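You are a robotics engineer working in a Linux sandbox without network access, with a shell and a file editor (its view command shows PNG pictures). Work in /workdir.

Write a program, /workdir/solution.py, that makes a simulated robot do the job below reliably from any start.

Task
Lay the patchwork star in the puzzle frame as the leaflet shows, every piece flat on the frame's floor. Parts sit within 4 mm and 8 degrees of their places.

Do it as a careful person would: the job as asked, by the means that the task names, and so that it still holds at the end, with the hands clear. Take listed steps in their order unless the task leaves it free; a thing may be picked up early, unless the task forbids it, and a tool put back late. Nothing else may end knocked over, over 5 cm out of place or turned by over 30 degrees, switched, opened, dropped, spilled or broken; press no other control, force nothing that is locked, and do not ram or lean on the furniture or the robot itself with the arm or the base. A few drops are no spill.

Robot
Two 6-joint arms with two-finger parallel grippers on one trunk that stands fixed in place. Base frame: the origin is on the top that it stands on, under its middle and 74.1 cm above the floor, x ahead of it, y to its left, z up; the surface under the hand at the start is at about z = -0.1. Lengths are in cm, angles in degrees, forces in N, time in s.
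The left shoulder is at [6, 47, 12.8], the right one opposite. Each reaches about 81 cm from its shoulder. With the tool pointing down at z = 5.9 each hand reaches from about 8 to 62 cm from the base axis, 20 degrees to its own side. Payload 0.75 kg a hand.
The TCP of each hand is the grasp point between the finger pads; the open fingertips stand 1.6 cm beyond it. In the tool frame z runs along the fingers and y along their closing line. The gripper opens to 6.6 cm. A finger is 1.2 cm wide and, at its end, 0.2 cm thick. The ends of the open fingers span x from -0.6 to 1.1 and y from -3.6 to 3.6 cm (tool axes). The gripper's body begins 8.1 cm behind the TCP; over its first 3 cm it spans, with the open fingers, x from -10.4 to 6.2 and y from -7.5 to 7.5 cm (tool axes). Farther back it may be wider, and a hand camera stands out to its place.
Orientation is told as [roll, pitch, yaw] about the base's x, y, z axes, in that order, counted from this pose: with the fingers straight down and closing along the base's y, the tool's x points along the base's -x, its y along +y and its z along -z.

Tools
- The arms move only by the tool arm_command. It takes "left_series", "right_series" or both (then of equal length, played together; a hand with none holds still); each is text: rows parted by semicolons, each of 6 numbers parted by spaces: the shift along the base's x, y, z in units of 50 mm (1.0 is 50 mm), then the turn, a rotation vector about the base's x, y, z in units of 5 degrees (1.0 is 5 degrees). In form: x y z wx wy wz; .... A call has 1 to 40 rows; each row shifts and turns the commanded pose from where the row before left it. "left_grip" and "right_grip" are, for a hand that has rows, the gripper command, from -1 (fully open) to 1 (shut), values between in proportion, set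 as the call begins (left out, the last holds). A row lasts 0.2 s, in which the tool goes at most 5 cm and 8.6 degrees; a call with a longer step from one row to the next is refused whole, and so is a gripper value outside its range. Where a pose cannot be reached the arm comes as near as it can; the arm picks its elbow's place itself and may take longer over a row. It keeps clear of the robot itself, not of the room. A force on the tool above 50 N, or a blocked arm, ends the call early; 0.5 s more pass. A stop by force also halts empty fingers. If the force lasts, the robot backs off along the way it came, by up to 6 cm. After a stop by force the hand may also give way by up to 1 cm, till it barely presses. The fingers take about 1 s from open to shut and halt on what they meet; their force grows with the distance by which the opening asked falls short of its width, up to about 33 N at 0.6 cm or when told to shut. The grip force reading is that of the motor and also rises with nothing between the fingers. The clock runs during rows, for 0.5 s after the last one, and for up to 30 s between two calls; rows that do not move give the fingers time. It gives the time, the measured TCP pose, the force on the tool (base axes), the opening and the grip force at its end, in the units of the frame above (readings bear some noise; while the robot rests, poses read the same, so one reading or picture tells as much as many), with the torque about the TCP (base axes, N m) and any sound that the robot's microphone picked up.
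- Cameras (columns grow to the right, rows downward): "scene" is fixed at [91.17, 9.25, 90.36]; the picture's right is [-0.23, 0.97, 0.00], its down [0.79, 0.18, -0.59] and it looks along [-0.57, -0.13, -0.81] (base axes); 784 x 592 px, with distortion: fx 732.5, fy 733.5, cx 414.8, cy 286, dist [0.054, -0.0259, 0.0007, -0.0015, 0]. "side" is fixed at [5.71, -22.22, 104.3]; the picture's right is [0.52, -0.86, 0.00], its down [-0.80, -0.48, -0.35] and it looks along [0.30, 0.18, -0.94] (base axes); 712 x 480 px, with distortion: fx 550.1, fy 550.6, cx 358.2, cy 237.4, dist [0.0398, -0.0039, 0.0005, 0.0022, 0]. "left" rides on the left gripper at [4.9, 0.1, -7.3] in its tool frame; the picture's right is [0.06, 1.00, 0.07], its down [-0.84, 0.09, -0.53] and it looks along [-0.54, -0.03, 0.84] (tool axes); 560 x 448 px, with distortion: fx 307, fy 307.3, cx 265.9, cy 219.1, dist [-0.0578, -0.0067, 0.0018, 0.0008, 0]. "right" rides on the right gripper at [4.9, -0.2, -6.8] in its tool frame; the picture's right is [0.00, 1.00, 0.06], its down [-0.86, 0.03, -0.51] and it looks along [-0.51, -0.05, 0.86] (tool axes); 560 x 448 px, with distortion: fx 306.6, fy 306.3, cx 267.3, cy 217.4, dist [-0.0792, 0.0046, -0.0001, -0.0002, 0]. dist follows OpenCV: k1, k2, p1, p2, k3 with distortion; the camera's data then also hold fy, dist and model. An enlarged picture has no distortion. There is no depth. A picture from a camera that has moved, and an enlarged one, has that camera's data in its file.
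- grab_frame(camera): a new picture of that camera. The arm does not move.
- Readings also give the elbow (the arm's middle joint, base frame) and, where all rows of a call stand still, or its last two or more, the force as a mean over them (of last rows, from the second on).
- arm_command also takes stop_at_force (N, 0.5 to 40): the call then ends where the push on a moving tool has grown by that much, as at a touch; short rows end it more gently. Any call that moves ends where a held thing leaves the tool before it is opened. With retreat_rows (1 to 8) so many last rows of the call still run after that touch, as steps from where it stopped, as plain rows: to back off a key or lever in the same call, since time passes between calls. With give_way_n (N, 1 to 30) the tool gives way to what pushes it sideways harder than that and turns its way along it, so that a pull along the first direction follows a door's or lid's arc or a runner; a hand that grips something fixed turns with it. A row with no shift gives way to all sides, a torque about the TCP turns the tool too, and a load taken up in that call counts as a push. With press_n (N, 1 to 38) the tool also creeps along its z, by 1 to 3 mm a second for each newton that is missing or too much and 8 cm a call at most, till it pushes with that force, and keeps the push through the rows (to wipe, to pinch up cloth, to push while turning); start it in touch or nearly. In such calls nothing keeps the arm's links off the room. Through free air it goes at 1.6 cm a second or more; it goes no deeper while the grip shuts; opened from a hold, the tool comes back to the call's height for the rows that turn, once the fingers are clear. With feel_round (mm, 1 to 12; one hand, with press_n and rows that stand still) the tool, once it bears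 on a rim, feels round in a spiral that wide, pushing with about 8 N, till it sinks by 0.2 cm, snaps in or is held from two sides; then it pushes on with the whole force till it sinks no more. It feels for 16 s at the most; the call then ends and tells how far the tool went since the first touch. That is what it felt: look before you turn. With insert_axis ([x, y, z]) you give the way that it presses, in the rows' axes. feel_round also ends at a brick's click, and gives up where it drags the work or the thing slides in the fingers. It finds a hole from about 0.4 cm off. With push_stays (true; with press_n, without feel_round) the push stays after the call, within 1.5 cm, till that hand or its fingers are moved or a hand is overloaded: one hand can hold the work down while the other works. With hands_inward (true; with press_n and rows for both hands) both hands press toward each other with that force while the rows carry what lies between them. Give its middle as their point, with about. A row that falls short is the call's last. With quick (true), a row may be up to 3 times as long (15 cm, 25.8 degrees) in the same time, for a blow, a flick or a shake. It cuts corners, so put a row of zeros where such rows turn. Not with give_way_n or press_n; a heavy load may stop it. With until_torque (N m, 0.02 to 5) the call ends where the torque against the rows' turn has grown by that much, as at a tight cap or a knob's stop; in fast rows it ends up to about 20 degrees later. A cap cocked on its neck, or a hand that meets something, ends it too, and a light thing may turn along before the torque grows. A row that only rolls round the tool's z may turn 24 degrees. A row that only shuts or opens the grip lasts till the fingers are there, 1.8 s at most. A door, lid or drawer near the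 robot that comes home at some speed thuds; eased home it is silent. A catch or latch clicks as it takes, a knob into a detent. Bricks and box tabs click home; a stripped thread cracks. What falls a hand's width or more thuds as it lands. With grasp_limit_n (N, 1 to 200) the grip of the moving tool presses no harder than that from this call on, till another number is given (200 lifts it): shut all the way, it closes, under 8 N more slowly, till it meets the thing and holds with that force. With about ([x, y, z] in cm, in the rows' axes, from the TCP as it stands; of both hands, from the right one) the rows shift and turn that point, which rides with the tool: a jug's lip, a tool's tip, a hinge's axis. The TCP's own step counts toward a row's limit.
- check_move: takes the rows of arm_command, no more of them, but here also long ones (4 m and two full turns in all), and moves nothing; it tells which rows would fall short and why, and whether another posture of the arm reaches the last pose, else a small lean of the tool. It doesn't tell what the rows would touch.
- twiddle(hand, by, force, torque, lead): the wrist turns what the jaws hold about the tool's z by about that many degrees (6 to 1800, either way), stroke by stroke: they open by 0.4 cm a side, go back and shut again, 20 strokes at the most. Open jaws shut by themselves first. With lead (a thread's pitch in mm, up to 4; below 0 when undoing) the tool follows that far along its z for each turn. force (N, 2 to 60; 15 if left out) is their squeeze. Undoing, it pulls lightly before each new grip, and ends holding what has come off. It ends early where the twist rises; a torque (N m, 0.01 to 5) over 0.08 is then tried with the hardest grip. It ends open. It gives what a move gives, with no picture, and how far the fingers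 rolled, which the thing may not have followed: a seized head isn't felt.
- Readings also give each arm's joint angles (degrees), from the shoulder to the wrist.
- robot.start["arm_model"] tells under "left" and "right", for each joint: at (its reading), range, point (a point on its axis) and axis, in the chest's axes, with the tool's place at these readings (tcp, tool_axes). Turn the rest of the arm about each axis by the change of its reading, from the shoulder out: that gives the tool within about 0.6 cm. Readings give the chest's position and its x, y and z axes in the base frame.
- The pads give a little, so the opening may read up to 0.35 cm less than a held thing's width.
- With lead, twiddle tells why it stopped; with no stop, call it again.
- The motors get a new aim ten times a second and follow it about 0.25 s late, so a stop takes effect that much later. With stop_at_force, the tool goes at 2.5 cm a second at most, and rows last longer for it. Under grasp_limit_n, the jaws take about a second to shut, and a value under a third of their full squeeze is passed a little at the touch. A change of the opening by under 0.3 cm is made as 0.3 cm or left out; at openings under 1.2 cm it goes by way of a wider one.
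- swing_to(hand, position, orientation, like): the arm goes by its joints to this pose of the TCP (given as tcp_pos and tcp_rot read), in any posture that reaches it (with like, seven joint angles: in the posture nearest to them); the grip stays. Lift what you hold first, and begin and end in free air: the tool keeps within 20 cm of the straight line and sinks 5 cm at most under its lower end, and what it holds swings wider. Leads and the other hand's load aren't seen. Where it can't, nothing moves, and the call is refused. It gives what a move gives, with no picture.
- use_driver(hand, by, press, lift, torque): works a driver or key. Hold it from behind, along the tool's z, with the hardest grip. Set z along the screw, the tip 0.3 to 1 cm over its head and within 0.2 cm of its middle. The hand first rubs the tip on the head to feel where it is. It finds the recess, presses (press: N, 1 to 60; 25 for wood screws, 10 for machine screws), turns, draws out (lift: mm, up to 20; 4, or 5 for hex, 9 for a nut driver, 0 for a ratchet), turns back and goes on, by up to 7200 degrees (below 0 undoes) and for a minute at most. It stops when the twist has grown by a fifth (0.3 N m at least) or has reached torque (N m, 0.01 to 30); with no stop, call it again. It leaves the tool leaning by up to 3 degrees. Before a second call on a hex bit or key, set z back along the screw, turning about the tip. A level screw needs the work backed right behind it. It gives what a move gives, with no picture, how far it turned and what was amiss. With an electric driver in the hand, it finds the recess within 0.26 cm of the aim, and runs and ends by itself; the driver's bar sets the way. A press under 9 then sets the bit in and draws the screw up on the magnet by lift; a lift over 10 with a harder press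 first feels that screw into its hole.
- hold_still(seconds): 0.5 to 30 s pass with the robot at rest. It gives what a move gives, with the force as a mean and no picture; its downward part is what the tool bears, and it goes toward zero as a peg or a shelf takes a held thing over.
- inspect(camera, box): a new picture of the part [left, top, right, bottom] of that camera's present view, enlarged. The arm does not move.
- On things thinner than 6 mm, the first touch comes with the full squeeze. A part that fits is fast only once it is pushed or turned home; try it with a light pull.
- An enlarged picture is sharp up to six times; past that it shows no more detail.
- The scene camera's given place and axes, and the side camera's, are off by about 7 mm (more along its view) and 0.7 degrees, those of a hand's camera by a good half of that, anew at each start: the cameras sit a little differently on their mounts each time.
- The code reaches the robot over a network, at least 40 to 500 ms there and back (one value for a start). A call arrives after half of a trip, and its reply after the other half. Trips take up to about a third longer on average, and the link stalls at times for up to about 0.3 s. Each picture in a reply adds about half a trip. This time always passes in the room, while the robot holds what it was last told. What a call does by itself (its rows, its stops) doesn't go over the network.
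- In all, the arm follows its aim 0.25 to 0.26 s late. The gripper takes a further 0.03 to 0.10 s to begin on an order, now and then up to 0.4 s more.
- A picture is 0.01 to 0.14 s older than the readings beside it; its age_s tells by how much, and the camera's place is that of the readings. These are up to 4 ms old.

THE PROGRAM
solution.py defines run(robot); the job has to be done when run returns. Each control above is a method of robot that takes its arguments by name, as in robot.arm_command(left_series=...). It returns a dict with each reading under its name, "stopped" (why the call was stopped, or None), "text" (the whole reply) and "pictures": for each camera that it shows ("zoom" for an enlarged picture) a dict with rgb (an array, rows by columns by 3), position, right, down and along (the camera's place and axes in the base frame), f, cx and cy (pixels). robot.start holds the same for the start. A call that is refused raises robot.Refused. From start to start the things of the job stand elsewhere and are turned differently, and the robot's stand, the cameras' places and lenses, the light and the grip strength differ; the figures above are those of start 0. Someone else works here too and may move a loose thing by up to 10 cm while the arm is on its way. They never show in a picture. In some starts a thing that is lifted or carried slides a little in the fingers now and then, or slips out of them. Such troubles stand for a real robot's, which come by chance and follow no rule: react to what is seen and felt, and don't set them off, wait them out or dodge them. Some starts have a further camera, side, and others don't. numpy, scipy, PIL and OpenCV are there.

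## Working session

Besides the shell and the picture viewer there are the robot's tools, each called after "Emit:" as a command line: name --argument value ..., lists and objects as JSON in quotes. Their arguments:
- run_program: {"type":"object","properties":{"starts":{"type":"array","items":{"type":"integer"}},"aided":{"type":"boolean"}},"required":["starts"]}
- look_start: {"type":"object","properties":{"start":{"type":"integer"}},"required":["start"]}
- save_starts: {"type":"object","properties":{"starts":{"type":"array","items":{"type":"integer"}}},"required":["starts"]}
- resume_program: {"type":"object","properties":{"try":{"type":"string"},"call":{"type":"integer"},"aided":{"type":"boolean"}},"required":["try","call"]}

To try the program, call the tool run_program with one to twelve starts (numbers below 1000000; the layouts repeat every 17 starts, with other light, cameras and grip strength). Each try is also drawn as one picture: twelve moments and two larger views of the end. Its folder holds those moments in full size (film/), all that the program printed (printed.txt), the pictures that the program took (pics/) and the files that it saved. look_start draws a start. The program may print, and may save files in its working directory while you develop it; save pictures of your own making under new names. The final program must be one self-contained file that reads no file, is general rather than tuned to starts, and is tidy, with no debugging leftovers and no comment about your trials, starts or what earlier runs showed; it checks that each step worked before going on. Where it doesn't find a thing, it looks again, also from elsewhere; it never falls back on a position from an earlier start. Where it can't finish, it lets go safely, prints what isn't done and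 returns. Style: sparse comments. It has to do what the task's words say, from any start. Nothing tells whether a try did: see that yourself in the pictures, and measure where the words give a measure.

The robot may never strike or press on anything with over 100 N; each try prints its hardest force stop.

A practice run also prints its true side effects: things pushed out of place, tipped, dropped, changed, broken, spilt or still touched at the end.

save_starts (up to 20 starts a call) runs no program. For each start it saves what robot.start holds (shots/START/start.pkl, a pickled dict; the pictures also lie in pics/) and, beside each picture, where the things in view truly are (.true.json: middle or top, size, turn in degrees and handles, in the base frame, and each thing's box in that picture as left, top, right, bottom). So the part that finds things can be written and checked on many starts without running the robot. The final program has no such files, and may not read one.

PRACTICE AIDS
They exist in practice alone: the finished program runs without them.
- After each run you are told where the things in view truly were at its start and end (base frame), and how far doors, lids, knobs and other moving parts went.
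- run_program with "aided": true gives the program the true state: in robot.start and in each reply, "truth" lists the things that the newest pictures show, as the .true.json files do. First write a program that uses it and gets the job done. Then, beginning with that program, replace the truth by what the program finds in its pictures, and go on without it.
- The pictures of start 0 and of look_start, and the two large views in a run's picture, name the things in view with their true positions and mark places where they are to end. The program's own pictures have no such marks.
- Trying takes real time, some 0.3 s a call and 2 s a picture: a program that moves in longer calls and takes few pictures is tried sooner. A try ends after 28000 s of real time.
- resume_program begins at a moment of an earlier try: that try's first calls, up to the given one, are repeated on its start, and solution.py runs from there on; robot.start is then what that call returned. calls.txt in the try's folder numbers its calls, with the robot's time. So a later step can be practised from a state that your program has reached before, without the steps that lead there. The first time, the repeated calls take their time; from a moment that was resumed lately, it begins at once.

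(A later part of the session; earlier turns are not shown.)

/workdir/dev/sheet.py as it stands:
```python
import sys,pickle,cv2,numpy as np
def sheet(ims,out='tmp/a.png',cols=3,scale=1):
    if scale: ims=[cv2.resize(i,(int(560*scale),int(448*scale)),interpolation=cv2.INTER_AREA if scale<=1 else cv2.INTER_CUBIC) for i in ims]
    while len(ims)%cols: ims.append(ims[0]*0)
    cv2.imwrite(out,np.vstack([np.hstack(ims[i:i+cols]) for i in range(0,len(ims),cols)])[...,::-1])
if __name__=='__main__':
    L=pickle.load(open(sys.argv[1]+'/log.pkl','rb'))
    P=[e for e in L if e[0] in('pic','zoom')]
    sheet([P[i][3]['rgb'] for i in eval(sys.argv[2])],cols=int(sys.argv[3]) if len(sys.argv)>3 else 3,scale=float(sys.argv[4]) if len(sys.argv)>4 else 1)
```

```bash
cd /workdir; cat src/g_job.py
```

```text
class Job:
    CARRY = 4.2

    def __init__(self, robot):
        self.arms = [Arm(robot, "left"), Arm(robot, "right")]
        self.scene = Scene(self.arms)
        self.planner = Planner(self.scene)
        self.slots = []
        self.out = sorted(self.arms, key=lambda arm: -abs(arm.read[1, 3]))
        self.held = self.fallen = self.plan = None
        self.layings = Counter()
        self.setbacks = (Trouble, robot.Refused)

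    def travel(self, arm, goal):
        """Takes the hand to a pose above the work, with the other arm out of the way."""
        self.park(but=arm)
        self.out = [arm]
        self.cross(arm, goal)

    def cross(self, arm, goal):
        level = self.scene.table_z + (1 + 0.55 * (self.held is not None)) * self.scene.cell + 3
        if arm.pose[2, 3] < level - 0.5:
            arm.glide(shifted(arm.pose, UP * (level - arm.pose[2, 3])), 1.2)
        above = shifted(goal, UP * max(level - goal[2, 3], 0))
        arm.trace(self.planner.path(arm, above))
        if goal[2, 3] < level - 0.3:
            arm.glide(goal, 1.0)

    def park(self, but=None):
        for arm in [arm for arm in self.out if arm is not but]:
            self.cross(arm, pose(arm.chain.shoulder + (24, 0, 12), TOOL_DOWN))
            self.out.remove(arm)

    def aim_camera(self, arm, target, distance, yaw=None, slant=0.0):
        yaw = arm.yaw if yaw is None else yaw
        self.travel(arm, self.planner.viewpoint(arm, np.asarray(target, float), distance, yaw, slant))

    def look_at(self, arm, *where):
        self.aim_camera(arm, *where)
        return self.sight_held(arm) if self.held else arm.look()

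    def sweep(self, arm, yaw, distance):
        """Takes the camera over the arm's half of the table, stop by stop."""
        side = np.sign(arm.chain.shoulder[1])
        for x, y in ((22, 52), (42, 52), (42, 33), (22, 33), (22, 14), (42, 14), (34, -3)):
            self.aim_camera(arm, (x, side * y, 0), distance, side * yaw)
            yield arm.picture(), arm.read

    def find_frame(self, arm):
        """Looks for the frame where it was, then all round that place."""
        last = self.scene.frame.pose[:3, 3] if self.scene.frame else np.array([34.0, 0, 2])
        for index, (x, y) in enumerate(((0, 0), (0, -9), (9, 0), (0, 9), (-9, 0), (0, -20), (0, 20))):
            heading = np.arctan2(*(last - arm.chain.shoulder)[1::-1]) + 0.8 * (-1) ** index
            if self.scene.spot_frame(arm, self.look_at(arm, last + (x, y, 0), 30, heading if index else None)):
                return
        raise Trouble("the frame is not to be seen")

    def calibrate(self, arm, views):
        for distance, turn_by in views:
            middle = self.scene.frame.pose[:3, 3]
            heading = np.arctan2(*(middle - arm.chain.shoulder)[1::-1])
            if not self.scene.spot_frame(arm, self.look_at(arm, middle, distance, heading + turn_by * DEG, 20 * DEG)):
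                self.find_frame(arm)

    def read_leaflet(self, arm):
        middle = self.scene.frame.pose[:3, 3]
        for (x, y), distance in product(((24, -8), (24, 6), (24, -22), (32, -8), (14, -8)), (28, 20)):
            self.slots = read_leaflet(self.look_at(arm, middle + (x, y, 6), distance, 0.0, 55 * DEG))
            if self.slots:
                return
        raise Trouble("the leaflet could not be read")

    def prepare(self):
        pictures = []
        for arm in self.arms:
            taken, readings = zip(*self.sweep(arm, -90 * DEG, 36))
            arm.camera = HandCamera(taken, readings, arm.opening)
            pictures += [(arm, picture) for picture in taken]
            self.find_frame(arm)
            self.calibrate(arm, ((27, -70), (38, 0), (27, 80)))
        self.scene.take_stock([arm.view_of(picture) for arm, picture in pictures])
        self.read_leaflet(self.arms[-1])
        for arm in self.arms[::-1]:
            self.calibrate(arm, ((17, 30), (17, -120)))

    def survey(self, arm, target, *how):
        """Looks at a place and brings the scene up to date. Returns the pieces seen."""
        view = self.look_at(arm, target, *how)
        if self.scene.in_frame(pose(target)) and not self.scene.sight_frame(arm, view):
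            raise Trouble("the frame is not where it was")
        return self.scene.update(view)

    def search(self, kind):
        """Looks for a missing piece where it was last, then over the whole table."""
        scene = self.scene
        place = next(iter(scene.lost_at[kind]), scene.frame.pose[:3, 3])
        arms = sorted(self.arms, key=lambda arm: norm(arm.chain.shoulder - place) - 20 * (arm in self.out))
        for distance, yaw in ((27, None), (27, 90 * DEG), (27, -90 * DEG), (19, 0), (19, 180 * DEG)):
            self.survey(arms[0], place, distance, yaw)
            if not scene.missing(kind):
                return
        for yaw, arm in product((0, 70 * DEG), arms):
            for picture, _ in self.sweep(arm, yaw, 28):
                scene.update(arm.view_of(picture))
                if not scene.missing(kind):
                    return
        scene.lost_at[kind].rotate()
        self.fallen = Body(kind, pose(place))
        raise Trouble(f"a {kind} piece is not to be found")

    def look_round(self, arm, piece, distance):
        """Looks from four sides for a piece that fell."""
        place, views = piece.pose[:3, 3], []
        heading = np.arctan2(*(place - arm.chain.shoulder)[1::-1])
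        for yaw in np.radians([135, 45, -45, -135]) * (-1 if wrap(arm.yaw - heading) < 0 else 1):
            views.append(self.look_at(arm, place, distance, heading + yaw, 30 * DEG))
            self.scene.sight_frame(arm, views[-1])
        if not any(view.tied_to_frame for view in views):
            self.find_frame(arm)
        return self.scene.locate(views, piece)

    def rescue(self):
        """Finds the piece that fell and picks it up, unless it lies flat."""
        arm = self.out[-1]
        piece = self.look_round(arm, self.fallen, 28)
        if piece and not self.scene.lies_flat(piece):
            self.fallen, arm = piece, self.planner.rescue(piece, self.arms).arm
        piece = piece and self.look_round(arm, piece, 19)
        if piece and self.scene.lies_flat(piece):
            self.scene.pieces.append(piece)
        elif piece:
            self.plan = self.planner.rescue(piece, [arm])
            if self.plan.place is None:
                if tilt_of(piece.pose) > 120 * DEG:
                    self.topple(arm, piece)
                raise Trouble(f"a fallen {piece.kind} piece offers no grip")
            self.pick_up(self.plan)
        self.fallen = None

    def topple(self, arm, piece):
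        way = self.planner.toppling(piece, arm)
        arm.grip(0)
        self.travel(arm, shifted(way[0], 3 * UP))
        for height in (1, 0):
            arm.settle(shifted(way[0], height * UP), within(0.2, 0.13, 3, 5), 5)
        arm.trace([arm.reading_at(tool) for tool in way])
        arm.glide(shifted(arm.pose, 4 * UP))

    def pick_up(self, plan):
        arm, tool = plan.arm, plan.piece.pose @ plan.grip
        arm.grip(GRIP_OPENING + 0.3)
        self.travel(arm, tool @ pose(-4 * UP))
        for back in (2.5, 1.2, 0):
            arm.settle(tool @ pose(-back * UP), within(0.13, 0.13, 1.5, 1.5), 6)
        arm.grip(0)
        if arm.opening < Arm.EMPTY:
            raise Trouble("the fingers missed the fallen piece")
        self.held, self.fallen = Body(plan.piece.kind, inverse(plan.grip)), None
        arm.glide(shifted(arm.pose, 7 * UP), 1.2)
        self.travel(arm, self.goal(7.5))

    def approach(self):
        """Plans a move and looks closely at its piece, until plan and picture agree. None if no move is left."""
        scene, seen, looker = self.scene, [], None
        for attempt in range(8):
            slots = self.due_slots()
            if not slots:
                return None
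            if scene.missing(slots[0].kind):
                self.search(slots[0].kind)
                continue
            laid = [scene.occupant(slot) for slot in self.slots if slot not in slots]
            plan = self.planner.next_move([p for p in scene.pieces if p.kind == slots[0].kind and p not in laid], slots)
            if plan.arm is looker and plan.piece in seen:
                return plan
            looker, plan.piece.seen_from = plan.arm, np.inf
            yaw = yaw_of((plan.piece.pose @ plan.grip)[:3, :3] @ TOOL_DOWN) + max(attempt - 2, 0)
            seen = self.survey(looker, plan.piece.pose[:3, 3], 19, yaw, 15 * DEG)
        raise Trouble("no piece shows clearly enough to be taken")

    def take(self, plan):
        arm, piece, scene = plan.arm, plan.piece, self.scene
        self.planner.failed_grips.append(piece.pose @ plan.grip)
        self.travel(arm, piece.pose @ shifted(plan.grip, 3.3 * UP))
        arm.grip(GRIP_OPENING)
        for _ in range(3):
            before = piece.pose
            self.sight_piece(arm, piece, spread_of(0.3, 0.3, 0.5 + tilt_of(before) / DEG / 3, 2))
            arm.settle(piece.pose @ shifted(plan.grip, 2.2 * UP), within(0.15, 0.4, 1.5, 1.5))
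            if norm(piece.pose[:3, 3] - before[:3, 3]) < 0.3:
                break
        scene.forget(piece)
        self.fallen = piece
        arm.settle(piece.pose @ plan.grip, within(0.13, 0.13, 1.2, 1.5), 8)
        if arm.amiss(piece.pose @ plan.grip, within(0.35, 0.4, 5, 10)).any():
            raise Trouble("the fingers did not get round the knob")
        arm.grip(0)
        if abs(arm.opening - 2 * KNOB_RADIUS * scene.cell) > 0.5:
            raise Trouble("the fingers missed the knob")
        self.sight_piece(arm, piece, spread_of(0.2, 0.05, 1, 3))
        self.held, self.fallen = Body(piece.kind, inverse(arm.pose) @ piece.pose), None
        self.planner.failed_grips.pop()

    def sight_piece(self, arm, piece, spread):
        edges = refit(arm.look(), piece.kind, piece.pose, self.scene.around(piece), self.scene.cell, spread, 2 * spread[0, 0])
        if edges.support() < 0.6 or edges.sides_found() < 2:
            raise Trouble("the piece is not where it was")
        piece.pose = edges.body.pose

    def holds_knob(self):
        return self.held is not None and self.held.pose[2, 2] < -0.5

    def sight_held(self, arm):
        """Measures how the piece sits in the fingers. Returns the view of everything else."""
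        view, cell, held = arm.look(), self.scene.cell, self.held
        if arm.opening < Arm.EMPTY:
            raise Trouble("the piece has left the fingers")
        if self.holds_knob():
            fits = {scale: refit(view, held.kind, arm.pose @ held.pose, [], cell, slides(held.pose, scale), 0.1 + 0.16 * scale)
                    for scale in (1, 2.5, 5)}
            edges = fits[max(fits, key=lambda scale: fits[scale].merit - 0.03 * scale)]
            if edges.support() >= 0.5:
                held.pose = inverse(arm.pose) @ edges.body.pose
            elif self.plan.slot:
                raise Trouble("the piece is not in the fingers as it was")
        view.clear = view.without([Body(held.kind, arm.pose @ held.pose)], cell)
        return view

    def sight_work(self, arm):
        if not self.scene.sight_frame(arm, self.sight_held(arm)):
            raise Trouble("the frame is not where it was")

    def goal(self, height, home=False):
        """The tool's pose that has the held piece at this height over where it goes down, or over its home."""
        place, slot = self.plan.place, self.plan.slot
        if slot:
            aim = self.scene.home(slot) if home else self.scene.entry(slot)
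            yaw = yaw_of(place) - yaw_of(aim)
            place = aim @ flat(0, 0, 0, yaw - wrap(yaw, self.held.period))
        goal = shifted(place, height * UP) @ inverse(self.held.pose)
        if self.plan.arm.chain.room(goal).min() < -10 * DEG:
            raise Trouble("the place is out of reach with this grip")
        return goal

    def lay(self):
        """Lowers the piece clear of its neighbours, then slides it home just above the frame's floor."""
        arm, slot, scene = self.plan.arm, self.plan.slot, self.scene
        if arm.amiss(self.goal(0, home=True), within(0.9, 0.4, 5, 14)).any():
            self.travel(arm, self.goal(self.CARRY))
            self.sight_work(arm)
            arm.settle(self.goal(self.CARRY - 0.6), within(0.2, 0.4, 1.5, 1))
            arm.glide(self.goal(THICKNESS * scene.cell + 0.8))
            self.sight_work(arm)
            self.lower(arm, scene.hemmed_in(slot) or scene.leeway(slot.kind, scene.entry(slot)) < 0.15)
        if slot.offset.any():
            arm.settle(self.goal(0.17, home=True), within(0.07, 0.13, 1.5, 0.7), 8)
        arm.settle(self.goal(0.1, home=True), within(0.25, 0.16, 3, 3), 3)
        self.layings[slot] += 1
        self.release(arm)

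    def lower(self, arm, tight):
        """Takes the piece down past its neighbours' edges; lifts and aims it anew if it comes to rest on one."""
        rim, exact = THICKNESS * self.scene.cell, 0.05 if tight else 0.1
        for _ in range(6):
            arm.settle(self.goal(rim + (0.2 if tight else 0.3)), within(exact, 0.13, 0.9, 0.6), 20)
            arm.inch(self.goal(rim - 0.25), within(exact, 0.15, 1.2, 0.5))
            arm.settle(self.goal(0.25), within(0.15, 0.18, 1.5, 0.8), 4)
            if tight:
                self.sight_work(arm)
            piece = arm.pose @ self.held.pose
            heights = apply(piece, raised(self.held.outline) * self.scene.cell)[:, 2] - self.scene.resting_height(piece)
            if heights.mean() < 0.6 * rim and heights.max() < rim - 0.15:
                return
            arm.settle(self.goal(rim + 0.5), within(0.2, 0.2, 1.5, 1), 5)
            self.sight_work(arm)
        raise Trouble("the piece does not go down into its place")

    def set_down(self):
        arm = self.plan.arm
        self.travel(arm, self.goal(self.CARRY))
        (self.sight_work if self.scene.in_frame(self.plan.place) else self.sight_held)(arm)
        arm.glide(self.goal(1.5))
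        arm.glide(self.goal(0.5))
        arm.settle(self.goal(0.05), within(0.3, 0.12, 2, 3), 3)
        self.release(arm)

    def let_go(self, arm):
        arm.grip(max(GRIP_OPENING, min(arm.opening + 1, Arm.OPEN)))
        if tilt_of(arm.pose) < 145 * DEG:
            arm.glide(arm.pose @ pose(-3 * UP))
        above = shifted(arm.pose, 3.3 * UP)
        arm.glide(above)
        arm.settle(above, within(1, 1, 5, 5), 3)
        arm.grip(Arm.OPEN)

    def release(self, arm):
        """Lets go, backs off and looks at how the piece lies."""
        piece, self.held = Body(self.held.kind, arm.pose @ self.held.pose), None
        self.scene.pieces.append(piece)
        if tilt_of(piece.pose) > 10 * DEG:
            self.scene.forget(piece)
            self.fallen = piece
        self.scene.cov += self.scene.frame_doubt(0.1)
        self.let_go(arm)
        if not self.fallen:
            self.survey(arm, piece.pose[:3, 3], 18, None, 15 * DEG)

    def due_slots(self):
        """The open slots of the leaflet's present step, with those whose piece crowds the empty middle."""
        scene, slots = self.scene, []
        for slot in self.slots:
            piece = scene.occupant(slot)
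            if not piece or (self.layings[slot] < 3 and not scene.occupant(self.slots[-1])
                             and scene.clearance(piece) < 0.09):
                slots.append(slot)
        return [slot for slot in slots if slot.kind == slots[0].kind]

    def inspect(self):
        """Looks the star over closely. True if every piece was seen in its place."""
        scene, arm = self.scene, self.out[-1]
        unseen = [scene.occupant(slot) for slot in self.slots]
        for piece in unseen:
            piece.seen_from = np.inf
        for index in range(10):
            target = 0.7 * unseen[0].pose[:3, 3] + 0.3 * scene.frame.pose[:3, 3]
            seen = self.survey(arm, target, 19, index * 100 * DEG, 10 * DEG)
            unseen = [piece for piece in unseen if piece not in seen]
            if self.due_slots() or not unseen:
                return not self.due_slots()
        raise Trouble("not every piece could be checked")

    def recover(self, in_a_row):
        """Takes stock after a setback: what is in the fingers, and where the frame is."""
        arm = self.out[-1]
        if self.held:
            arm.grip(0)
        if self.held and arm.opening < Arm.EMPTY:
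            place = np.r_[arm.pose[:2, 3], self.scene.resting_height(arm.pose)]
            self.scene.lost_at[self.held.kind].appendleft(place)
            self.held, self.fallen = None, Body(self.held.kind, pose(place))
        if self.held and in_a_row > 2:
            self.plan = self.plan._replace(place=self.plan.piece.pose, slot=None)
            return
        if not self.held:
            self.let_go(arm)
        self.find_frame(arm)
        if self.holds_knob():
            self.plan = self.planner.onward(self.plan, self.held, self.due_slots())

    def build(self):
        in_a_row = 0
        for _ in range(90):
            try:
                if in_a_row:
                    self.recover(in_a_row)
                if self.fallen:
                    self.rescue()
                if not self.held:
                    self.plan = self.approach()
                    if self.plan:
                        self.take(self.plan)
                    elif self.inspect():
                        return
                if self.held:
                    (self.lay if self.plan.slot else self.set_down)()
                in_a_row = 0
            except self.setbacks:
                in_a_row += 1
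                if in_a_row > 5:
                    raise
        raise Trouble("the pieces do not stay in their places")

    def withdraw(self):
        """Puts back what is still in the fingers and takes the hands away."""
        if self.held:
            self.plan = self.plan._replace(place=self.plan.piece.pose, slot=None)
            with suppress(*self.setbacks):
                self.set_down()
        for _ in range(2):
            with suppress(*self.setbacks):
                for arm in self.out:
                    if arm.opening < Arm.OPEN - 1:
                        self.let_go(arm)
                self.park()


def run(robot):
    job = Job(robot)
    try:
        job.prepare()
        job.build()
        print("The star is laid.")
    except job.setbacks as trouble:
        unlaid = Counter(slot.kind for slot in job.slots if not job.scene.occupant(slot)) if job.slots else COUNTS
        print(f"Not finished: {trouble}. Pieces not in place: {dict(unlaid)}.")
    finally:
        job.withdraw()
```

```bash
cd /workdir; cat src/e_scene.py
```

```text
class Scene:
    """The frame and the pieces as last seen. Each sight of the frame also calibrates the arm, by a Kalman filter
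    whose state is both arms' errors, the frame's place and yaw, and the size of a cell."""

    def __init__(self, arms):
        self.arms = arms
        self.room = Room()
        self.cell = 4.5
        self.frame = None
        self.pieces = []
        self.lost_at = {kind: deque(maxlen=2) for kind in COUNTS}
        self.tints = defaultdict(list)
        self.cov = np.diag(np.r_[Arm.ERRORS, Arm.ERRORS, 0, 0, 1.0, 0, 0.06] ** 2)
        self.sighted_from = {arm: arm.read for arm in arms}

    @property
    def table_z(self):
        return self.frame.pose[2, 3] - FRAME_HEIGHT * self.cell if self.frame else 0.0

    def place_of(self, slot, shift=np.zeros(3)):
        return self.frame.pose @ pose((slot.place[:3, 3] + shift) * self.cell, slot.place[:3, :3])

    def in_frame(self, place):
        return np.abs(apply(inverse(self.frame.pose), place[:3, 3])[:2]).max() < FRAME_OUTER * self.cell

    def frame_doubt(self, shift):
        return np.diag(np.r_[np.zeros(len(self.cov) - 5), shift, shift, 0, min(5 * shift, 6) * DEG, 0] ** 2)

    def sight_frame(self, arm, view, guess=None, shift=0.0):
        """Fits the frame and what lies in it, where it was or at a guess. False if the picture disagrees."""
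        end = (self.arms.index(arm) + 1) * len(Arm.ERRORS)
        moved = step_between(self.sighted_from[arm], arm.read)
        keep, fresh = np.ones(len(self.cov)), np.zeros(len(self.cov))
        keep[end - 6:end] = np.exp(-0.03 - norm(moved[:3]) / 15 - norm(moved[3:]))
        fresh[end - 6:end] = Arm.PASSING ** 2
        cov = self.cov * np.outer(keep, keep) + np.diag(fresh * (1 - keep ** 2)) + self.frame_doubt(shift)
        frame = Body("frame", self.frame.pose if guess is None else guess)
        laid = {piece: Body(piece.kind, frame.pose @ inverse(self.frame.pose) @ piece.pose)
                for piece in self.pieces if self.in_frame(piece.pose)}

        tool, middle = arm.pose[:3, 3], frame.pose[:3, 3]
        slopes = np.zeros((6, len(cov)))
        slopes[:, end - len(Arm.ERRORS):end] = arm.effects(arm.read)
        slopes[:3, -5:] = -np.c_[np.eye(3), np.cross(UP, tool - middle), view.pose[:3, 3] - middle]
        slopes[5, -2] = -1
        doubt = slopes @ cov @ slopes.T
        fitted = copy(view)
        spreads = {frame: np.zeros((6, 6))} | {body: spread_of(0.05, 0.01, 0.2, 1) for body in laid.values()}
        reach = (30, 12, 4) if np.trace(doubt) > 0.2 else (14, 4)
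        edges, remaining = fit(fitted, spreads, [], self.cell, reach, np.linalg.cholesky(doubt), tool)
        good = np.concatenate([edge.good for edge in edges.values()])
        if good.sum() < 12 or max(good.mean(), edges[frame].support() * (edges[frame].sides_found() > 3)) < 0.65:
            return False
        if guess is not None and edges[frame].sides_found() < 5:
            return False
        surprise = step_between(arm.pose, fitted.pose @ inverse(arm.camera.seat))
        if not shift and surprise @ np.linalg.solve(doubt, surprise) > 30:
            return self.sight_frame(arm, view, shift=0.5)

        gain = cov @ slopes.T @ np.linalg.inv(doubt)
        self.cov = cov - gain @ (doubt - remaining) @ gain.T
        into, cell = inverse(frame.pose), self.cell
        seen = into @ fitted.pose
        arm.errors[-6:] *= keep[end - 1]
        for _ in range(3):
            camera = frame.pose @ pose(seen[:3, 3] * self.cell / cell, seen[:3, :3])
            change = gain @ step_between(arm.pose, camera @ inverse(arm.camera.seat))
            for each, part in zip(self.arms, change[:-5].reshape(2, -1)):
                each.errors += part
            frame.pose = stepped(frame.pose, np.r_[change[-5:-2], UP * change[-2]])
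            self.cell *= 1 + change[-1]
        for piece, body in laid.items():
            piece.pose = frame.pose @ inverse(self.frame.pose) @ piece.pose
        self.frame, self.sighted_from[arm], view.pose = frame, arm.read, arm.pose @ arm.camera.seat
        view.tied_to_frame = True
        return True

    def spot_frame(self, arm, view):
        """Looks for the frame anywhere in the picture."""
        if self.frame and self.sight_frame(arm, view):
            return True
        scales = (1,) if self.pieces else (0.92, 1, 1.08)
        for guess in frame_guesses(view, self.table_z + FRAME_HEIGHT * self.cell, self.cell, scales):
            if self.frame:
                before = yaw_of(self.frame.pose)
                guess = flat(*guess[:3, 3], before + wrap(yaw_of(guess) - before, np.pi / 2))
            if self.sight_frame(arm, view, guess, shift=3):
                return True
        return False

    def resting_height(self, place):
        if self.in_frame(place):
            return self.frame.pose[2, 3] + (THICKNESS - FRAME_DEPTH) * self.cell
        return self.table_z + THICKNESS * self.cell + 0.3

    def around(self, piece):
        return [self.frame, *(other for other in self.pieces if other is not piece)]

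    def measure(self, view, piece):
        """The pose of a piece near where it is thought to be, lying flat if that fits the picture; else None."""
        guess, others = piece.pose, self.around(piece)
        level = flat(*guess[:2, 3], self.resting_height(guess), yaw_of(guess))
        spread = spread_of(0.5, 0.02, 0.2, 10) if self.in_frame(guess) else spread_of(0.5, 0.4, 0.8, 10)
        best = refit(view, piece.kind, level, others, self.cell, spread, 0.7)
        unmoved = self.in_frame(guess) and piece in self.pieces and norm(best.body.pose[:3, 3] - guess[:3, 3]) < 0.15
        for start, spread, doubt in ((level, spread, 1.5), (guess, spread_of(0.5, 0.5, 12, 10), 0.8)):
            if best.support() < (0.6 if unmoved else 0.85):
                other = refit(view, piece.kind, start, others, self.cell, spread, doubt)
                if other.support() > best.support() + 0.12:
                    best = other
        plain = best.support() > 0.72 and best.sides_found() > 2 and coloured_right(view, best.body, self.cell)
        return best.body.pose if best.share > 0.52 and (plain or unmoved and best.support() > 0.6) else None

    def visibility(self, view, piece):
        knob = apply(piece.pose, [UP * KNOB_HEIGHT * self.cell])
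        if view.slant(knob)[0] > 50 * DEG or not view.shows(knob)[0]:
            return 0
        return Edges(view, piece, [self.frame, *self.pieces], self.cell, 1).share

    def update(self, view, kinds=()):
        """Measures the pieces in plain sight, forgets those that are gone and looks for the missing ones.
        Returns the pieces that it saw."""
        seen = []
        for piece in list(self.pieces):
            distance, share = norm(piece.pose[:3, 3] - view.pose[:3, 3]), self.visibility(view, piece)
            if share < 0.55 or distance > 1.4 * piece.seen_from or self.in_frame(piece.pose) and not view.tied_to_frame:
                continue
            found = self.measure(view, piece)
            if found is not None:
                piece.pose, piece.seen_from, piece.misses = found, distance, 0
                seen.append(piece)
            elif share > 0.7:
                piece.misses += 1 if coloured_right(view, piece, self.cell) else 3
            if piece.misses > 2:
                self.forget(piece)
        wanted = [kind for kind in COUNTS if kind in kinds or self.missing(kind)]
        for kind, guess in piece_guesses(view, self.table_z + 0.35 * self.cell, self.cell, wanted):
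            guess = pose(view.on_level(view.project(guess[None, :3, 3]), self.resting_height(guess))[0], guess[:3, :3])
            found = None if self.taken(kind, guess) else self.measure(view, Body(kind, guess))
            if found is not None and not self.taken(kind, found):
                seen.append(Body(kind, found, norm(found[:3, 3] - view.pose[:3, 3])))
                self.pieces.append(seen[-1])
        for piece in seen:
            self.tints[piece.kind].append(tint_of(view, piece, self.cell))
        return seen

    def locate(self, views, piece):
        """A piece that fell near this one's place, however it lies; None if the views do not show it."""
        tint = np.median(self.tints[piece.kind] or [(0, 0)], 0) @ [1, 1j]
        near = np.r_[piece.pose[:2, 3], self.table_z]
        place = Silhouettes(views, piece.kind, tint, self.around(piece), self.cell, near, self.room).best()
        return None if place is None or not 0 < place[2, 3] - near[2] < 6 else Body(piece.kind, place)

    def lies_flat(self, piece):
        return tilt_of(piece.pose) < 6 * DEG and abs(piece.pose[2, 3] - self.resting_height(piece.pose)) < 0.6

    def forget(self, piece):
        self.pieces.remove(piece)
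        self.lost_at[piece.kind].appendleft(piece.pose[:3, 3])

    def take_stock(self, views):
        """Keeps the pieces that most views agree on and maps the room round them."""
        for view in views:
            self.update(view, COUNTS)
        votes = Counter(piece for piece, view in product(self.pieces, views)
                        if self.visibility(view, piece) > 0.55 and self.measure(view, piece) is not None)
        self.room.add(views, self.table_z, self.frame, [piece for piece in votes if votes[piece] > 1], self.cell)
        self.pieces = []
        for piece, _ in votes.most_common():
            if self.missing(piece.kind) and not self.room.rules_out(piece.pose):
                self.pieces.append(piece)

    def taken(self, kind, place):
        """Whether something known is already where a piece seems to be."""
        x, y, z = apply(inverse(self.frame.pose), place[:3, 3]) / self.cell
        in_wall = FRAME_INNER - 0.2 < max(abs(x), abs(y)) < FRAME_OUTER + 0.2 and z < 0.12 - 0.2 * tilt_of(place)
        outline = Body(kind, place).footprint(self.cell)
        return in_wall or self.room.rules_out(place) or any(
            gap_between(outline, piece.footprint(self.cell)) < -0.8 if piece.kind == kind
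            else norm(piece.pose[:3, 3] - place[:3, 3]) < 0.3 * self.cell for piece in self.pieces)

    def missing(self, kind):
        return sum(piece.kind == kind for piece in self.pieces) < COUNTS[kind]

    def in_the_way(self, slot, piece):
        outline = Body(slot.kind, self.place_of(slot)).footprint(self.cell)
        return [other for other in self.pieces
                if other is not piece and gap_between(outline, other.footprint(self.cell)) < -0.3]

    def offset(self, piece, slot, shift=np.zeros(3)):
        """How far a piece is from its slot: across, in height, in tilt and in yaw."""
        local = inverse(self.place_of(slot, shift)) @ piece.pose
        return np.abs([norm(local[:2, 3]), local[2, 3], tilt_of(local), wrap(yaw_of(local), piece.period)])

    def nearly_in(self, piece, slot):
        return (self.offset(piece, slot) < (0.7, 0.3, 4 * DEG, 12 * DEG)).all()

    def occupant(self, slot):
        for piece in self.pieces:
            if piece.kind == slot.kind and (self.offset(piece, slot) < (0.34, 0.15, 2.5 * DEG, 5 * DEG)).all():
                return piece
        return None

    def clearance(self, piece):
        """The gap between a piece and the place of the middle square."""
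        return gap_between(piece.footprint(self.cell), Body("yellow", self.frame.pose).footprint(self.cell))

    def hemmed_in(self, slot):
        return any(kind == "yellow" for kind in [slot.kind, *(p.kind for p in self.pieces if self.in_frame(p.pose))])

    def leeway(self, kind, places):
        """The gap that a piece would have to the nearest neighbour or wall, at each of these places."""
        outlines = OUTLINES[kind] * self.cell @ np.swapaxes(places[..., :2, :2], -1, -2) + places[..., None, :2, 3]
        walls = [apply(self.frame.pose, raised(wall) * self.cell)[:, :2] for wall in WALLS]
        return np.min([gap_between(outlines, other) for other in walls + [p.footprint(self.cell) for p in self.pieces]], 0)

    def entry(self, slot):
        """Where a piece goes down on its way into the slot: amid the room that its neighbours leave."""
        steps = np.linspace(-1, 1, 13)
        trials = np.array(list(product(steps, steps, steps[::2])))
        places = (self.place_of(slot, slot.outward + slot.offset * (not self.hemmed_in(slot)))
                  @ pose(trials * (0.15, 0.15, 0), about("z", trials[:, 2] * 1.5 * DEG)))
        return places[np.argmax(np.minimum(self.leeway(slot.kind, places), 0.45) - 0.05 * norm(trials) ** 2)]

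    def home(self, slot):
        return self.entry(slot) if self.hemmed_in(slot) else self.place_of(slot, slot.outward)
```

```bash
cd /workdir; cat src/c_find.py
```

```text
class Grid:
    """A level raster over part of the table."""

    def __init__(self, low, high, step):
        self.low, self.step = np.array(low), step
        self.points = np.stack(np.meshgrid(*[np.arange(a, b, step) for a, b in zip(low, high)], indexing="ij"), -1)

    def at(self, field, points):
        index = np.rint((points[..., :2] - self.low) / self.step).astype(np.int32)
        return field[np.clip(index[..., 0], 0, field.shape[0] - 1), np.clip(index[..., 1], 0, field.shape[1] - 1)]

    def redraw(self, view, z):
        """The view's colours on the raster at this height, and where it shows them."""
        points = np.dstack([self.points, np.full(self.points.shape[:2], z)])
        seen = view.shows(points) & (view.slant(points) < 52 * DEG)
        return view.colours(sample(view.rgb, view.project(points))), seen

    def matches(self, centres, yaws, patterns, least, apart, most):
        """The best places and yaws for weighted patterns of points, each looked up in its own field."""
        if not len(centres):
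            return []
        scores = np.array([sum(self.at(field, centres[:, None] + points @ about("z", yaw)[:2, :2].T).mean(1)
                               for field, points in patterns) for yaw in yaws])
        best, found = scores.max(0), []
        while best.max() > least and len(found) < most:
            index = best.argmax()
            found.append((best[index], *centres[index], yaws[scores[:, index].argmax()]))
            best[norm(centres - centres[index]) < apart] = least
        return found


def grid_under(view, z, step):
    eye = view.pose[:3, 3]
    return Grid(eye[:2] - 1.3 * (eye[2] - z), eye[:2] + 1.3 * (eye[2] - z), step)


def frame_guesses(view, z, cell, scales):
    """Likely poses of the frame, best first."""
    grid = grid_under(view, z, 0.3)
    colour, seen = grid.redraw(view, z)
    wood = cv2.GaussianBlur(((likeness(colour, "frame") - 0.3) * seen).astype(np.float32), (0, 0), 1)
    centres = grid.points[::3, ::3][ndimage.maximum_filter(seen, 41)[::3, ::3]]
    found = []
    for scale in scales:
        wall, inside, outside = (rim_points(square(half), 0, 9, 0.05) * cell * scale for half in (2.22, 1.75, 2.75))
        patterns = (wood, wall), (-0.4 * np.maximum(wood, 0), inside), (-0.6 * np.maximum(wood, 0), outside)
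        found += grid.matches(centres, np.radians(np.arange(0, 90, 5)), patterns, 0.1, cell, 3)
    return [flat(x, y, z, yaw) for _, x, y, yaw in sorted(found, reverse=True)[:4]]


def piece_guesses(view, z, cell, kinds):
    """Likely kinds and poses of pieces whose top faces are near this height."""
    grid = grid_under(view, z, 0.17)
    colour, seen = grid.redraw(view, z - THICKNESS * cell / 2)
    knob = 0.6 * likeness(colour, "knob")
    for kind in kinds:
        like = (likeness(colour, kind) * seen).astype(np.float32)
        if kind == "white":
            around = cv2.blur(like * colour[..., 0], (65, 65)) / (cv2.blur(like, (65, 65)) + 1e-4)
            like *= ramp(colour[..., 0] - around, -0.02, 0.14)
        body = Body(kind, None)
        outline = body.outline * cell
        dense = cv2.blur(like, (int(0.7 * cell / grid.step),) * 2) > 0.25
        inner = np.r_[rim_points(outline * 0.8, 0, 6, 0.05), rim_points(outline * 0.5, 0, 3, 0.15)]
        patterns = (np.where(seen, np.maximum(like, knob), 0.4), inner), (-0.7 * like, rim_points(outline, 0.5, 6, 0.05))
        for _, x, y, yaw in grid.matches(grid.points[::2, ::2][dense[::2, ::2]], np.arange(0, body.period, 9 * DEG),
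                                         patterns, 0.4, 0.5 * norm(outline).max(), COUNTS[kind] + 3):
            yield kind, flat(x, y, z, yaw)


def coloured_right(view, body, cell):
    """Whether the picture has the colours of a piece's face and knob where they belong."""
    found = []
    for kind, points in ((body.kind, raised(rim_points(body.outline * 0.75, 0, 8))),
                         ("knob", raised(circle(KNOB_RADIUS / 2), KNOB_HEIGHT * 0.85))):
        points = apply(body.pose, points * cell)
        rgb = sample(view.rgb, view.project(points))[view.shows(points)]
        colours, glare = view.colours(rgb), rgb[:, 0] > 245
        if not len(rgb) or np.maximum(likeness(colours, kind), glare).mean() < 0.4:
            return False
        found.append(np.median(colours, 0))
    return norm(found[0] - found[1]) > 0.12


def tint_of(view, body, cell):
    points = apply(body.pose, raised(rim_points(body.outline * 0.7, 0, 8)) * cell)
    return np.median(view.colours(sample(view.rgb, view.project(points))), 0)[1:]


def depths(eye, rays, body, cell):
    """How far along each ray each prism of a body lies, for each of its poses; infinite if the ray passes by."""
    found = []
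    for polygon, low, high in body.prisms():
        normals, offsets = sides(polygon)
        normals = np.vstack([raised(normals), UP, -UP]) @ np.swapaxes(body.pose[..., :3, :3], -1, -2)
        room = (np.r_[offsets, high, -low] * cell - (normals * (eye - body.pose[..., None, :3, 3])).sum(-1))[..., None]
        rate = (normals / room).astype(np.float32) @ rays.T.astype(np.float32)
        enter, leave = np.where(room < 0, rate, np.inf).min(-2), np.where(room < 0, 0, rate).max(-2)
        found.append(np.where(enter > leave, 1 / np.maximum(enter, 1e-9), np.inf))
    return np.array(found)


class Silhouettes:
    """Finds a piece in any attitude near a place, from where several views show its colour and its knob's."""

    def __init__(self, views, kind, tint, others, cell, near, room):
        self.kind, self.cell, self.ground = kind, cell, near[2]
        self.radius = norm(OUTLINES[kind]).max() * cell
        evidence = [self._evidence(view, tint, others) for view in views]
        level = Grid(near[:2] - 11, near[:2] + 11, 0.5).points.reshape(-1, 2)
        spots = np.vstack([raised(level, near[2] + z) for z in (1.5, 3.5)])
        votes = -10 * (room.grid.at(room.depth, spots) > 1) - 0.06 * norm(spots - near)
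        for view, weights in zip(views, evidence):
            blur = 0.25 * self.radius * view.focal[0] / norm(view.pose[:3, 3] - near)
            share, around = (cv2.GaussianBlur(np.maximum(weights[..., 0], 0), (0, 0), k * blur) for k in (1, 3))
            votes += np.sqrt(sample(share - around, view.project(spots)).clip(0)) * view.shows(spots)
        self.centre, self.bundles = spots[votes.argmax()], []
        disc = Grid((-1, -1), (1, 1), 0.065).points
        for view, weights in zip(views, evidence):
            eye = view.pose[:3, 3]
            points = self.centre + raised(disc[norm(disc) < 1] * (self.radius + 1.3)) @ view.pose[:3, :3].T
            rays = unit(points - eye)
            behind = np.vstack([(near[2] - eye[2]) / rays[:, 2], *(depths(eye, rays, other, cell) for other in others)])
            self.bundles.append((eye, rays, sample(weights, view.project(points)), behind.min(0) + 0.5))

    def _evidence(self, view, tint, others):
        """How much each pixel speaks for or against the piece's face, and its knob."""
        colour = view.colours()
        free = [view.without([other for other in others if other.kind in kinds], self.cell)
                for kinds in ([self.kind], ["yellow", "frame"])]
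        face, doubt = likeness(colour, self.kind), 0.4
        if self.kind == "white":
            doubt -= 0.25 * ramp(norm(colour[..., 1:]), 0.3, 0.2)
            face *= ramp(colour[..., 0] - np.percentile(np.r_[colour[face * free[0] > 0.5, 0], 0], 70), 0.03, 0.18)
        elif tint:
            ratio = colour[..., 1:] @ [1, 1j] / tint
            face *= ramp(np.abs(np.angle(ratio)), 26 * DEG, 14 * DEG) * ramp(np.abs(ratio), 0.5, 0.75)
        return (np.dstack([face - doubt, likeness(colour, "knob") * (1 - face) - 0.5]) * np.dstack(free)).astype(np.float32)

    def _scores(self, places):
        """The evidence that each pose takes in, and the number of rays that meet it."""
        total = area = 0
        for eye, rays, weights, behind in self.bundles:
            plate, knob = depths(eye, rays, Body(self.kind, places), self.cell)
            plate, knob = plate < np.minimum(knob, behind), knob < np.minimum(plate, behind)
            total, area = total + plate @ weights[:, 0] + knob @ weights[:, 1], area + (plate | knob).sum(-1)
        sunk = self.ground - places[..., 2, 3] - places[..., 2, 2] * KNOB_HEIGHT * self.cell
        return total - 0.3 * area * np.maximum(sunk - 0.6, 0), area

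    def best(self):
        """The pose that a narrowing random search ends at, or None if it does not explain the pictures."""
        random = np.random.default_rng(0)
        turned_over = pose(-UP * THICKNESS * self.cell, turn(unit(np.array([1.0, 1, 0])) * np.pi))
        places = pose(self.centre + random.normal(0, 0.15 * self.radius, (1200, 3)),
                      Rotation.from_quat(random.normal(size=(1200, 4))).as_matrix())
        scores = np.concatenate([self._scores(part)[0] for part in np.split(places, 12)])
        for keep, size in zip(np.geomspace(60, 4, 50).astype(int), np.geomspace(0.3, 0.025, 50)):
            steps = random.normal(0, size, (keep * 12, 6)) * (random.random((keep * 12, 6)) < 0.5)
            steps = pose(steps[:, :3] * 0.6 * self.radius, Rotation.from_rotvec(steps[:, 3:]).as_matrix())
            steps[::12], steps[1::12] = np.eye(4), turned_over
            places = places[np.argsort(-scores)[:keep], None] @ steps.reshape(keep, 12, 4, 4)
            scores = self._scores(places)[0]
            places, scores = places[np.arange(keep), scores.argmax(1)], scores.max(1)
        place = places[scores.argmax()]
        score, area = self._scores(place)
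        coloured = sum(np.maximum(weights[:, 0], 0).sum() for _, _, weights, _ in self.bundles)
        self.quality = score / max(area, 1), score / max(coloured, 1), area / len(self.bundles)
        return place if score > max(0.2 * area, 0.75 * coloured, 25 * len(self.bundles)) else None


class Room:
    """Where the table is bare, and how deep any other place lies in what may stand tall."""

    HEIGHT = 29

    def __init__(self):
        self.grid = Grid((-10, -80), (85, 80), 0.3)
        self.table = np.zeros(self.grid.points.shape[:2], bool)
        self.low = self.table.copy()
        self.depth = np.maximum(np.abs(self.grid.points[..., 0] - 30) - 22, -10)

    def near(self, body, cell, margin):
        normals, offsets = sides(body.footprint(cell))
        return (self.grid.points @ normals.T - offsets).max(-1) < margin

    def add(self, views, z, frame, pieces, cell):
        """Takes even areas of the colour round the frame for the table, and those round the pieces for low as well."""
        by_frame = self.near(frame, cell, 4) & ~self.near(frame, cell, 1.5)
        self.low |= np.any([self.near(body, cell, 2) for body in [frame, *pieces]], 0)
        areas, tints = [], []
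        for view in views:
            colour, seen = self.grid.redraw(view, z)
            slope = norm(np.concatenate(np.gradient(cv2.GaussianBlur(colour, (0, 0), 1) * [1, 2, 2], axis=(0, 1)), -1))
            labels = ndimage.label(ndimage.binary_erosion(seen & (slope < 0.035), iterations=2))[0]
            tints.append(colour[by_frame & (labels > 0), 1:])
            for label in np.flatnonzero(np.bincount(labels.ravel()) > 60)[1:]:
                areas.append((labels == label, colour[labels == label, 1:].mean(0)))
        table_tint = np.median(np.vstack(tints), 0)
        for area, tint in areas * 4:
            if norm(tint - table_tint) < 0.05 and (area.sum() > 1000 or (area & self.low).sum() > 40):
                self.table |= area
            if (area & (self.table | self.low)).sum() > 40:
                self.low |= area
        grown = ndimage.distance_transform_edt(~self.low) * self.grid.step < 5
        inward = ndimage.distance_transform_edt(grown) - ndimage.distance_transform_edt(~grown)
        self.depth = 4 - inward * self.grid.step

    def rules_out(self, place):
        return self.low.any() and self.grid.at(self.depth, place[:3, 3]) > 1

    def intrusion(self, points):
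        return np.where(points[..., 2] < self.HEIGHT, self.grid.at(self.depth, points), -10).max(-1)

    def bare_spots(self, bodies, cell, radius):
        bare = self.table & ~np.any([self.near(body, cell, 1) for body in bodies], 0)
        return self.grid.points[::10, ::10][ndimage.distance_transform_edt(bare)[::10, ::10] * self.grid.step > radius]


def read_leaflet(view):
    """The slots of the star that the leaflet's drawings show, or None if none can be made out."""
    tints = {"green": (-0.1, -0.3, 0.3), "white": (0.4, 0, 0), "red": (-0.1, 0.5, 0.2), "blue": (-0.15, -0.15, -0.4),
             "yellow": (0.1, 0.2, 0.7)}
    choices = star("red", "blue"), star("blue", "red")
    points = np.vstack([apply(slot.place, raised(OUTLINES[slot.kind] * 0.5))[:, :2] for slot in choices[0]])
    expected = np.array([[tints[slot.kind] for slot in slots for _ in OUTLINES[slot.kind]] for slots in choices])
    expected = unit((expected - expected.mean(1, keepdims=True)).reshape(2, -1))
    colour = (view.colours() * [0.5, 1, 1]).astype(np.float32)
    turned = np.vstack([scale * points @ about("z", np.radians(np.arange(0, 90, 3)))[:, :2, :2] for scale in (0.95, 1.05)])
    best = np.zeros(2)
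    for level in (0.2, 0.3, 0.45, 0.6, 0.8):
        yellow = ndimage.binary_opening((colour[..., 2] - np.abs(colour[..., 1] - 0.15)) * view.clear > level, iterations=2)
        for contour in cv2.findContours(yellow.astype(np.uint8), cv2.RETR_EXTERNAL, cv2.CHAIN_APPROX_NONE)[0]:
            m = cv2.moments(contour)
            if m["m00"] < 150:
                continue
            stretch = np.linalg.cholesky(np.array([[m["mu20"], m["mu11"]], [m["mu11"], m["mu02"]]]) * 3 / m["m00"])
            found = sample(colour, turned * [1, -1] @ stretch.T + np.array([m["m10"], m["m01"]]) / m["m00"])
            best = np.maximum(best, (unit((found - found.mean(1, keepdims=True)).reshape(len(found), -1)) @ expected.T).max(0))
    return choices[best.argmax()] if best.max() > 0.75 and np.ptp(best) > 0.15 else None
```

```bash
cd /workdir; cat dev/prep.py; cat dev/pics.py; cat dev/watch.py; ls runs/025_start39 runs/025_start39/pics | head -40
```

```text
import sys,glob
from replay import *
from show import room_image
from sheet import sheet
ims=[]
for d in sorted(glob.glob(f'/workdir/runs/{sys.argv[1]}*')):
    run=d.split('/')[-1]; g=program(); S=g['Scene']
    def b(s): raise End()
    g['Job'].build=b; g['Job'].withdraw=lambda s:None
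    old=g['read_leaflet']
    def rl(v):
        r=old(v); im=v.rgb.astype(np.uint8).copy(); cv2.putText(im,run+' '+(r[8].kind if r else 'none'),(5,440),0,.8,(255,255,0),2)
        if 'leaf' in sys.argv: ims.append(im)
        return r
    g['read_leaflet']=rl
    replay(run,None,g)
    print(run,g['Counter'](p.kind for p in g['_G']['job'].scene.pieces)==g['COUNTS'])
    if 'room' in sys.argv: ims.append(room_image(g['_G']['job']))
if ims: sheet(ims,'../tmp/a.png',cols=4,scale=0.75)
"""pics.py RUN:call,call ... : the last 4 pictures up to each call"""
import sys
from replay import *
from sheet import sheet
ims=[]
for a in sys.argv[1:]:
    run,cs=a.split(':'); f=Fake(run)
    for c in cs.split(','):
        for i in [i for i in f.files if i<int(c)][-4:]:
            im=next(iter(f.reply(i)['pictures'].values()))['rgb'][:260,90:450].copy(); cv2.putText(im,run[4:]+' %d'%(i+1),(5,250),0,.5,(255,255,0),1,cv2.LINE_AA); ims.append(im)
sheet(ims,'../tmp/a.png',cols=4,scale=0)
"""watch.py RUN from to x y [half]: rectified crops of a place (at the laid pieces' height) in each picture"""
import sys
from replay import *
from sheet import sheet
run=sys.argv[1]; a,b,x,y=map(float,sys.argv[2:6]); h=float(sys.argv[6]) if len(sys.argv)>6 else 6
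g=program(run); look=g['Arm'].look; V=[]
def lk(s):
    v=look(s)
    if g['fake'].i>=a: V.append((g['fake'].i,v,g['_G']['job'].scene.frame.pose[2,3]+0.2))
    return v
g['Arm'].look=lk; replay(run,int(b)+1,g); ims=[]
for i,v,z in V:
    G=g['Grid']((x-h,y-h),(x+h,y+h),h/140).points[::-1,::-1]; P=np.dstack([G,np.full(G.shape[:2],z)]); px=v.project(P).astype(np.float32)
    im=cv2.remap(v.rgb,px,None,cv2.INTER_CUBIC).clip(0,255).astype(np.uint8); cv2.putText(im,str(i),(3,15),0,.5,(255,255,0),1)
    if im[100:180,100:180].mean()>15: ims.append(im)
sheet(ims,'../tmp/a.png',cols=min(5,len(ims)),scale=0)
runs/025_start39:
calls.txt
film
film.png
pics
printed.txt
rec.pkl
solution.py
trace.txt

runs/025_start39/pics:
000_left.json
000_left.png
000_right.json
000_right.png
000_scene.json
000_scene.png
000_side.json
000_side.png
005_left.json
005_left.png
007_left.json
007_left.png
010_left.json
010_left.png
012_left.json
012_left.png
015_left.json
015_left.png
017_left.json
017_left.png
020_left.json
020_left.png
022_left.json
022_left.png
025_left.json
025_left.png
027_left.json
027_left.png
030_left.json
```

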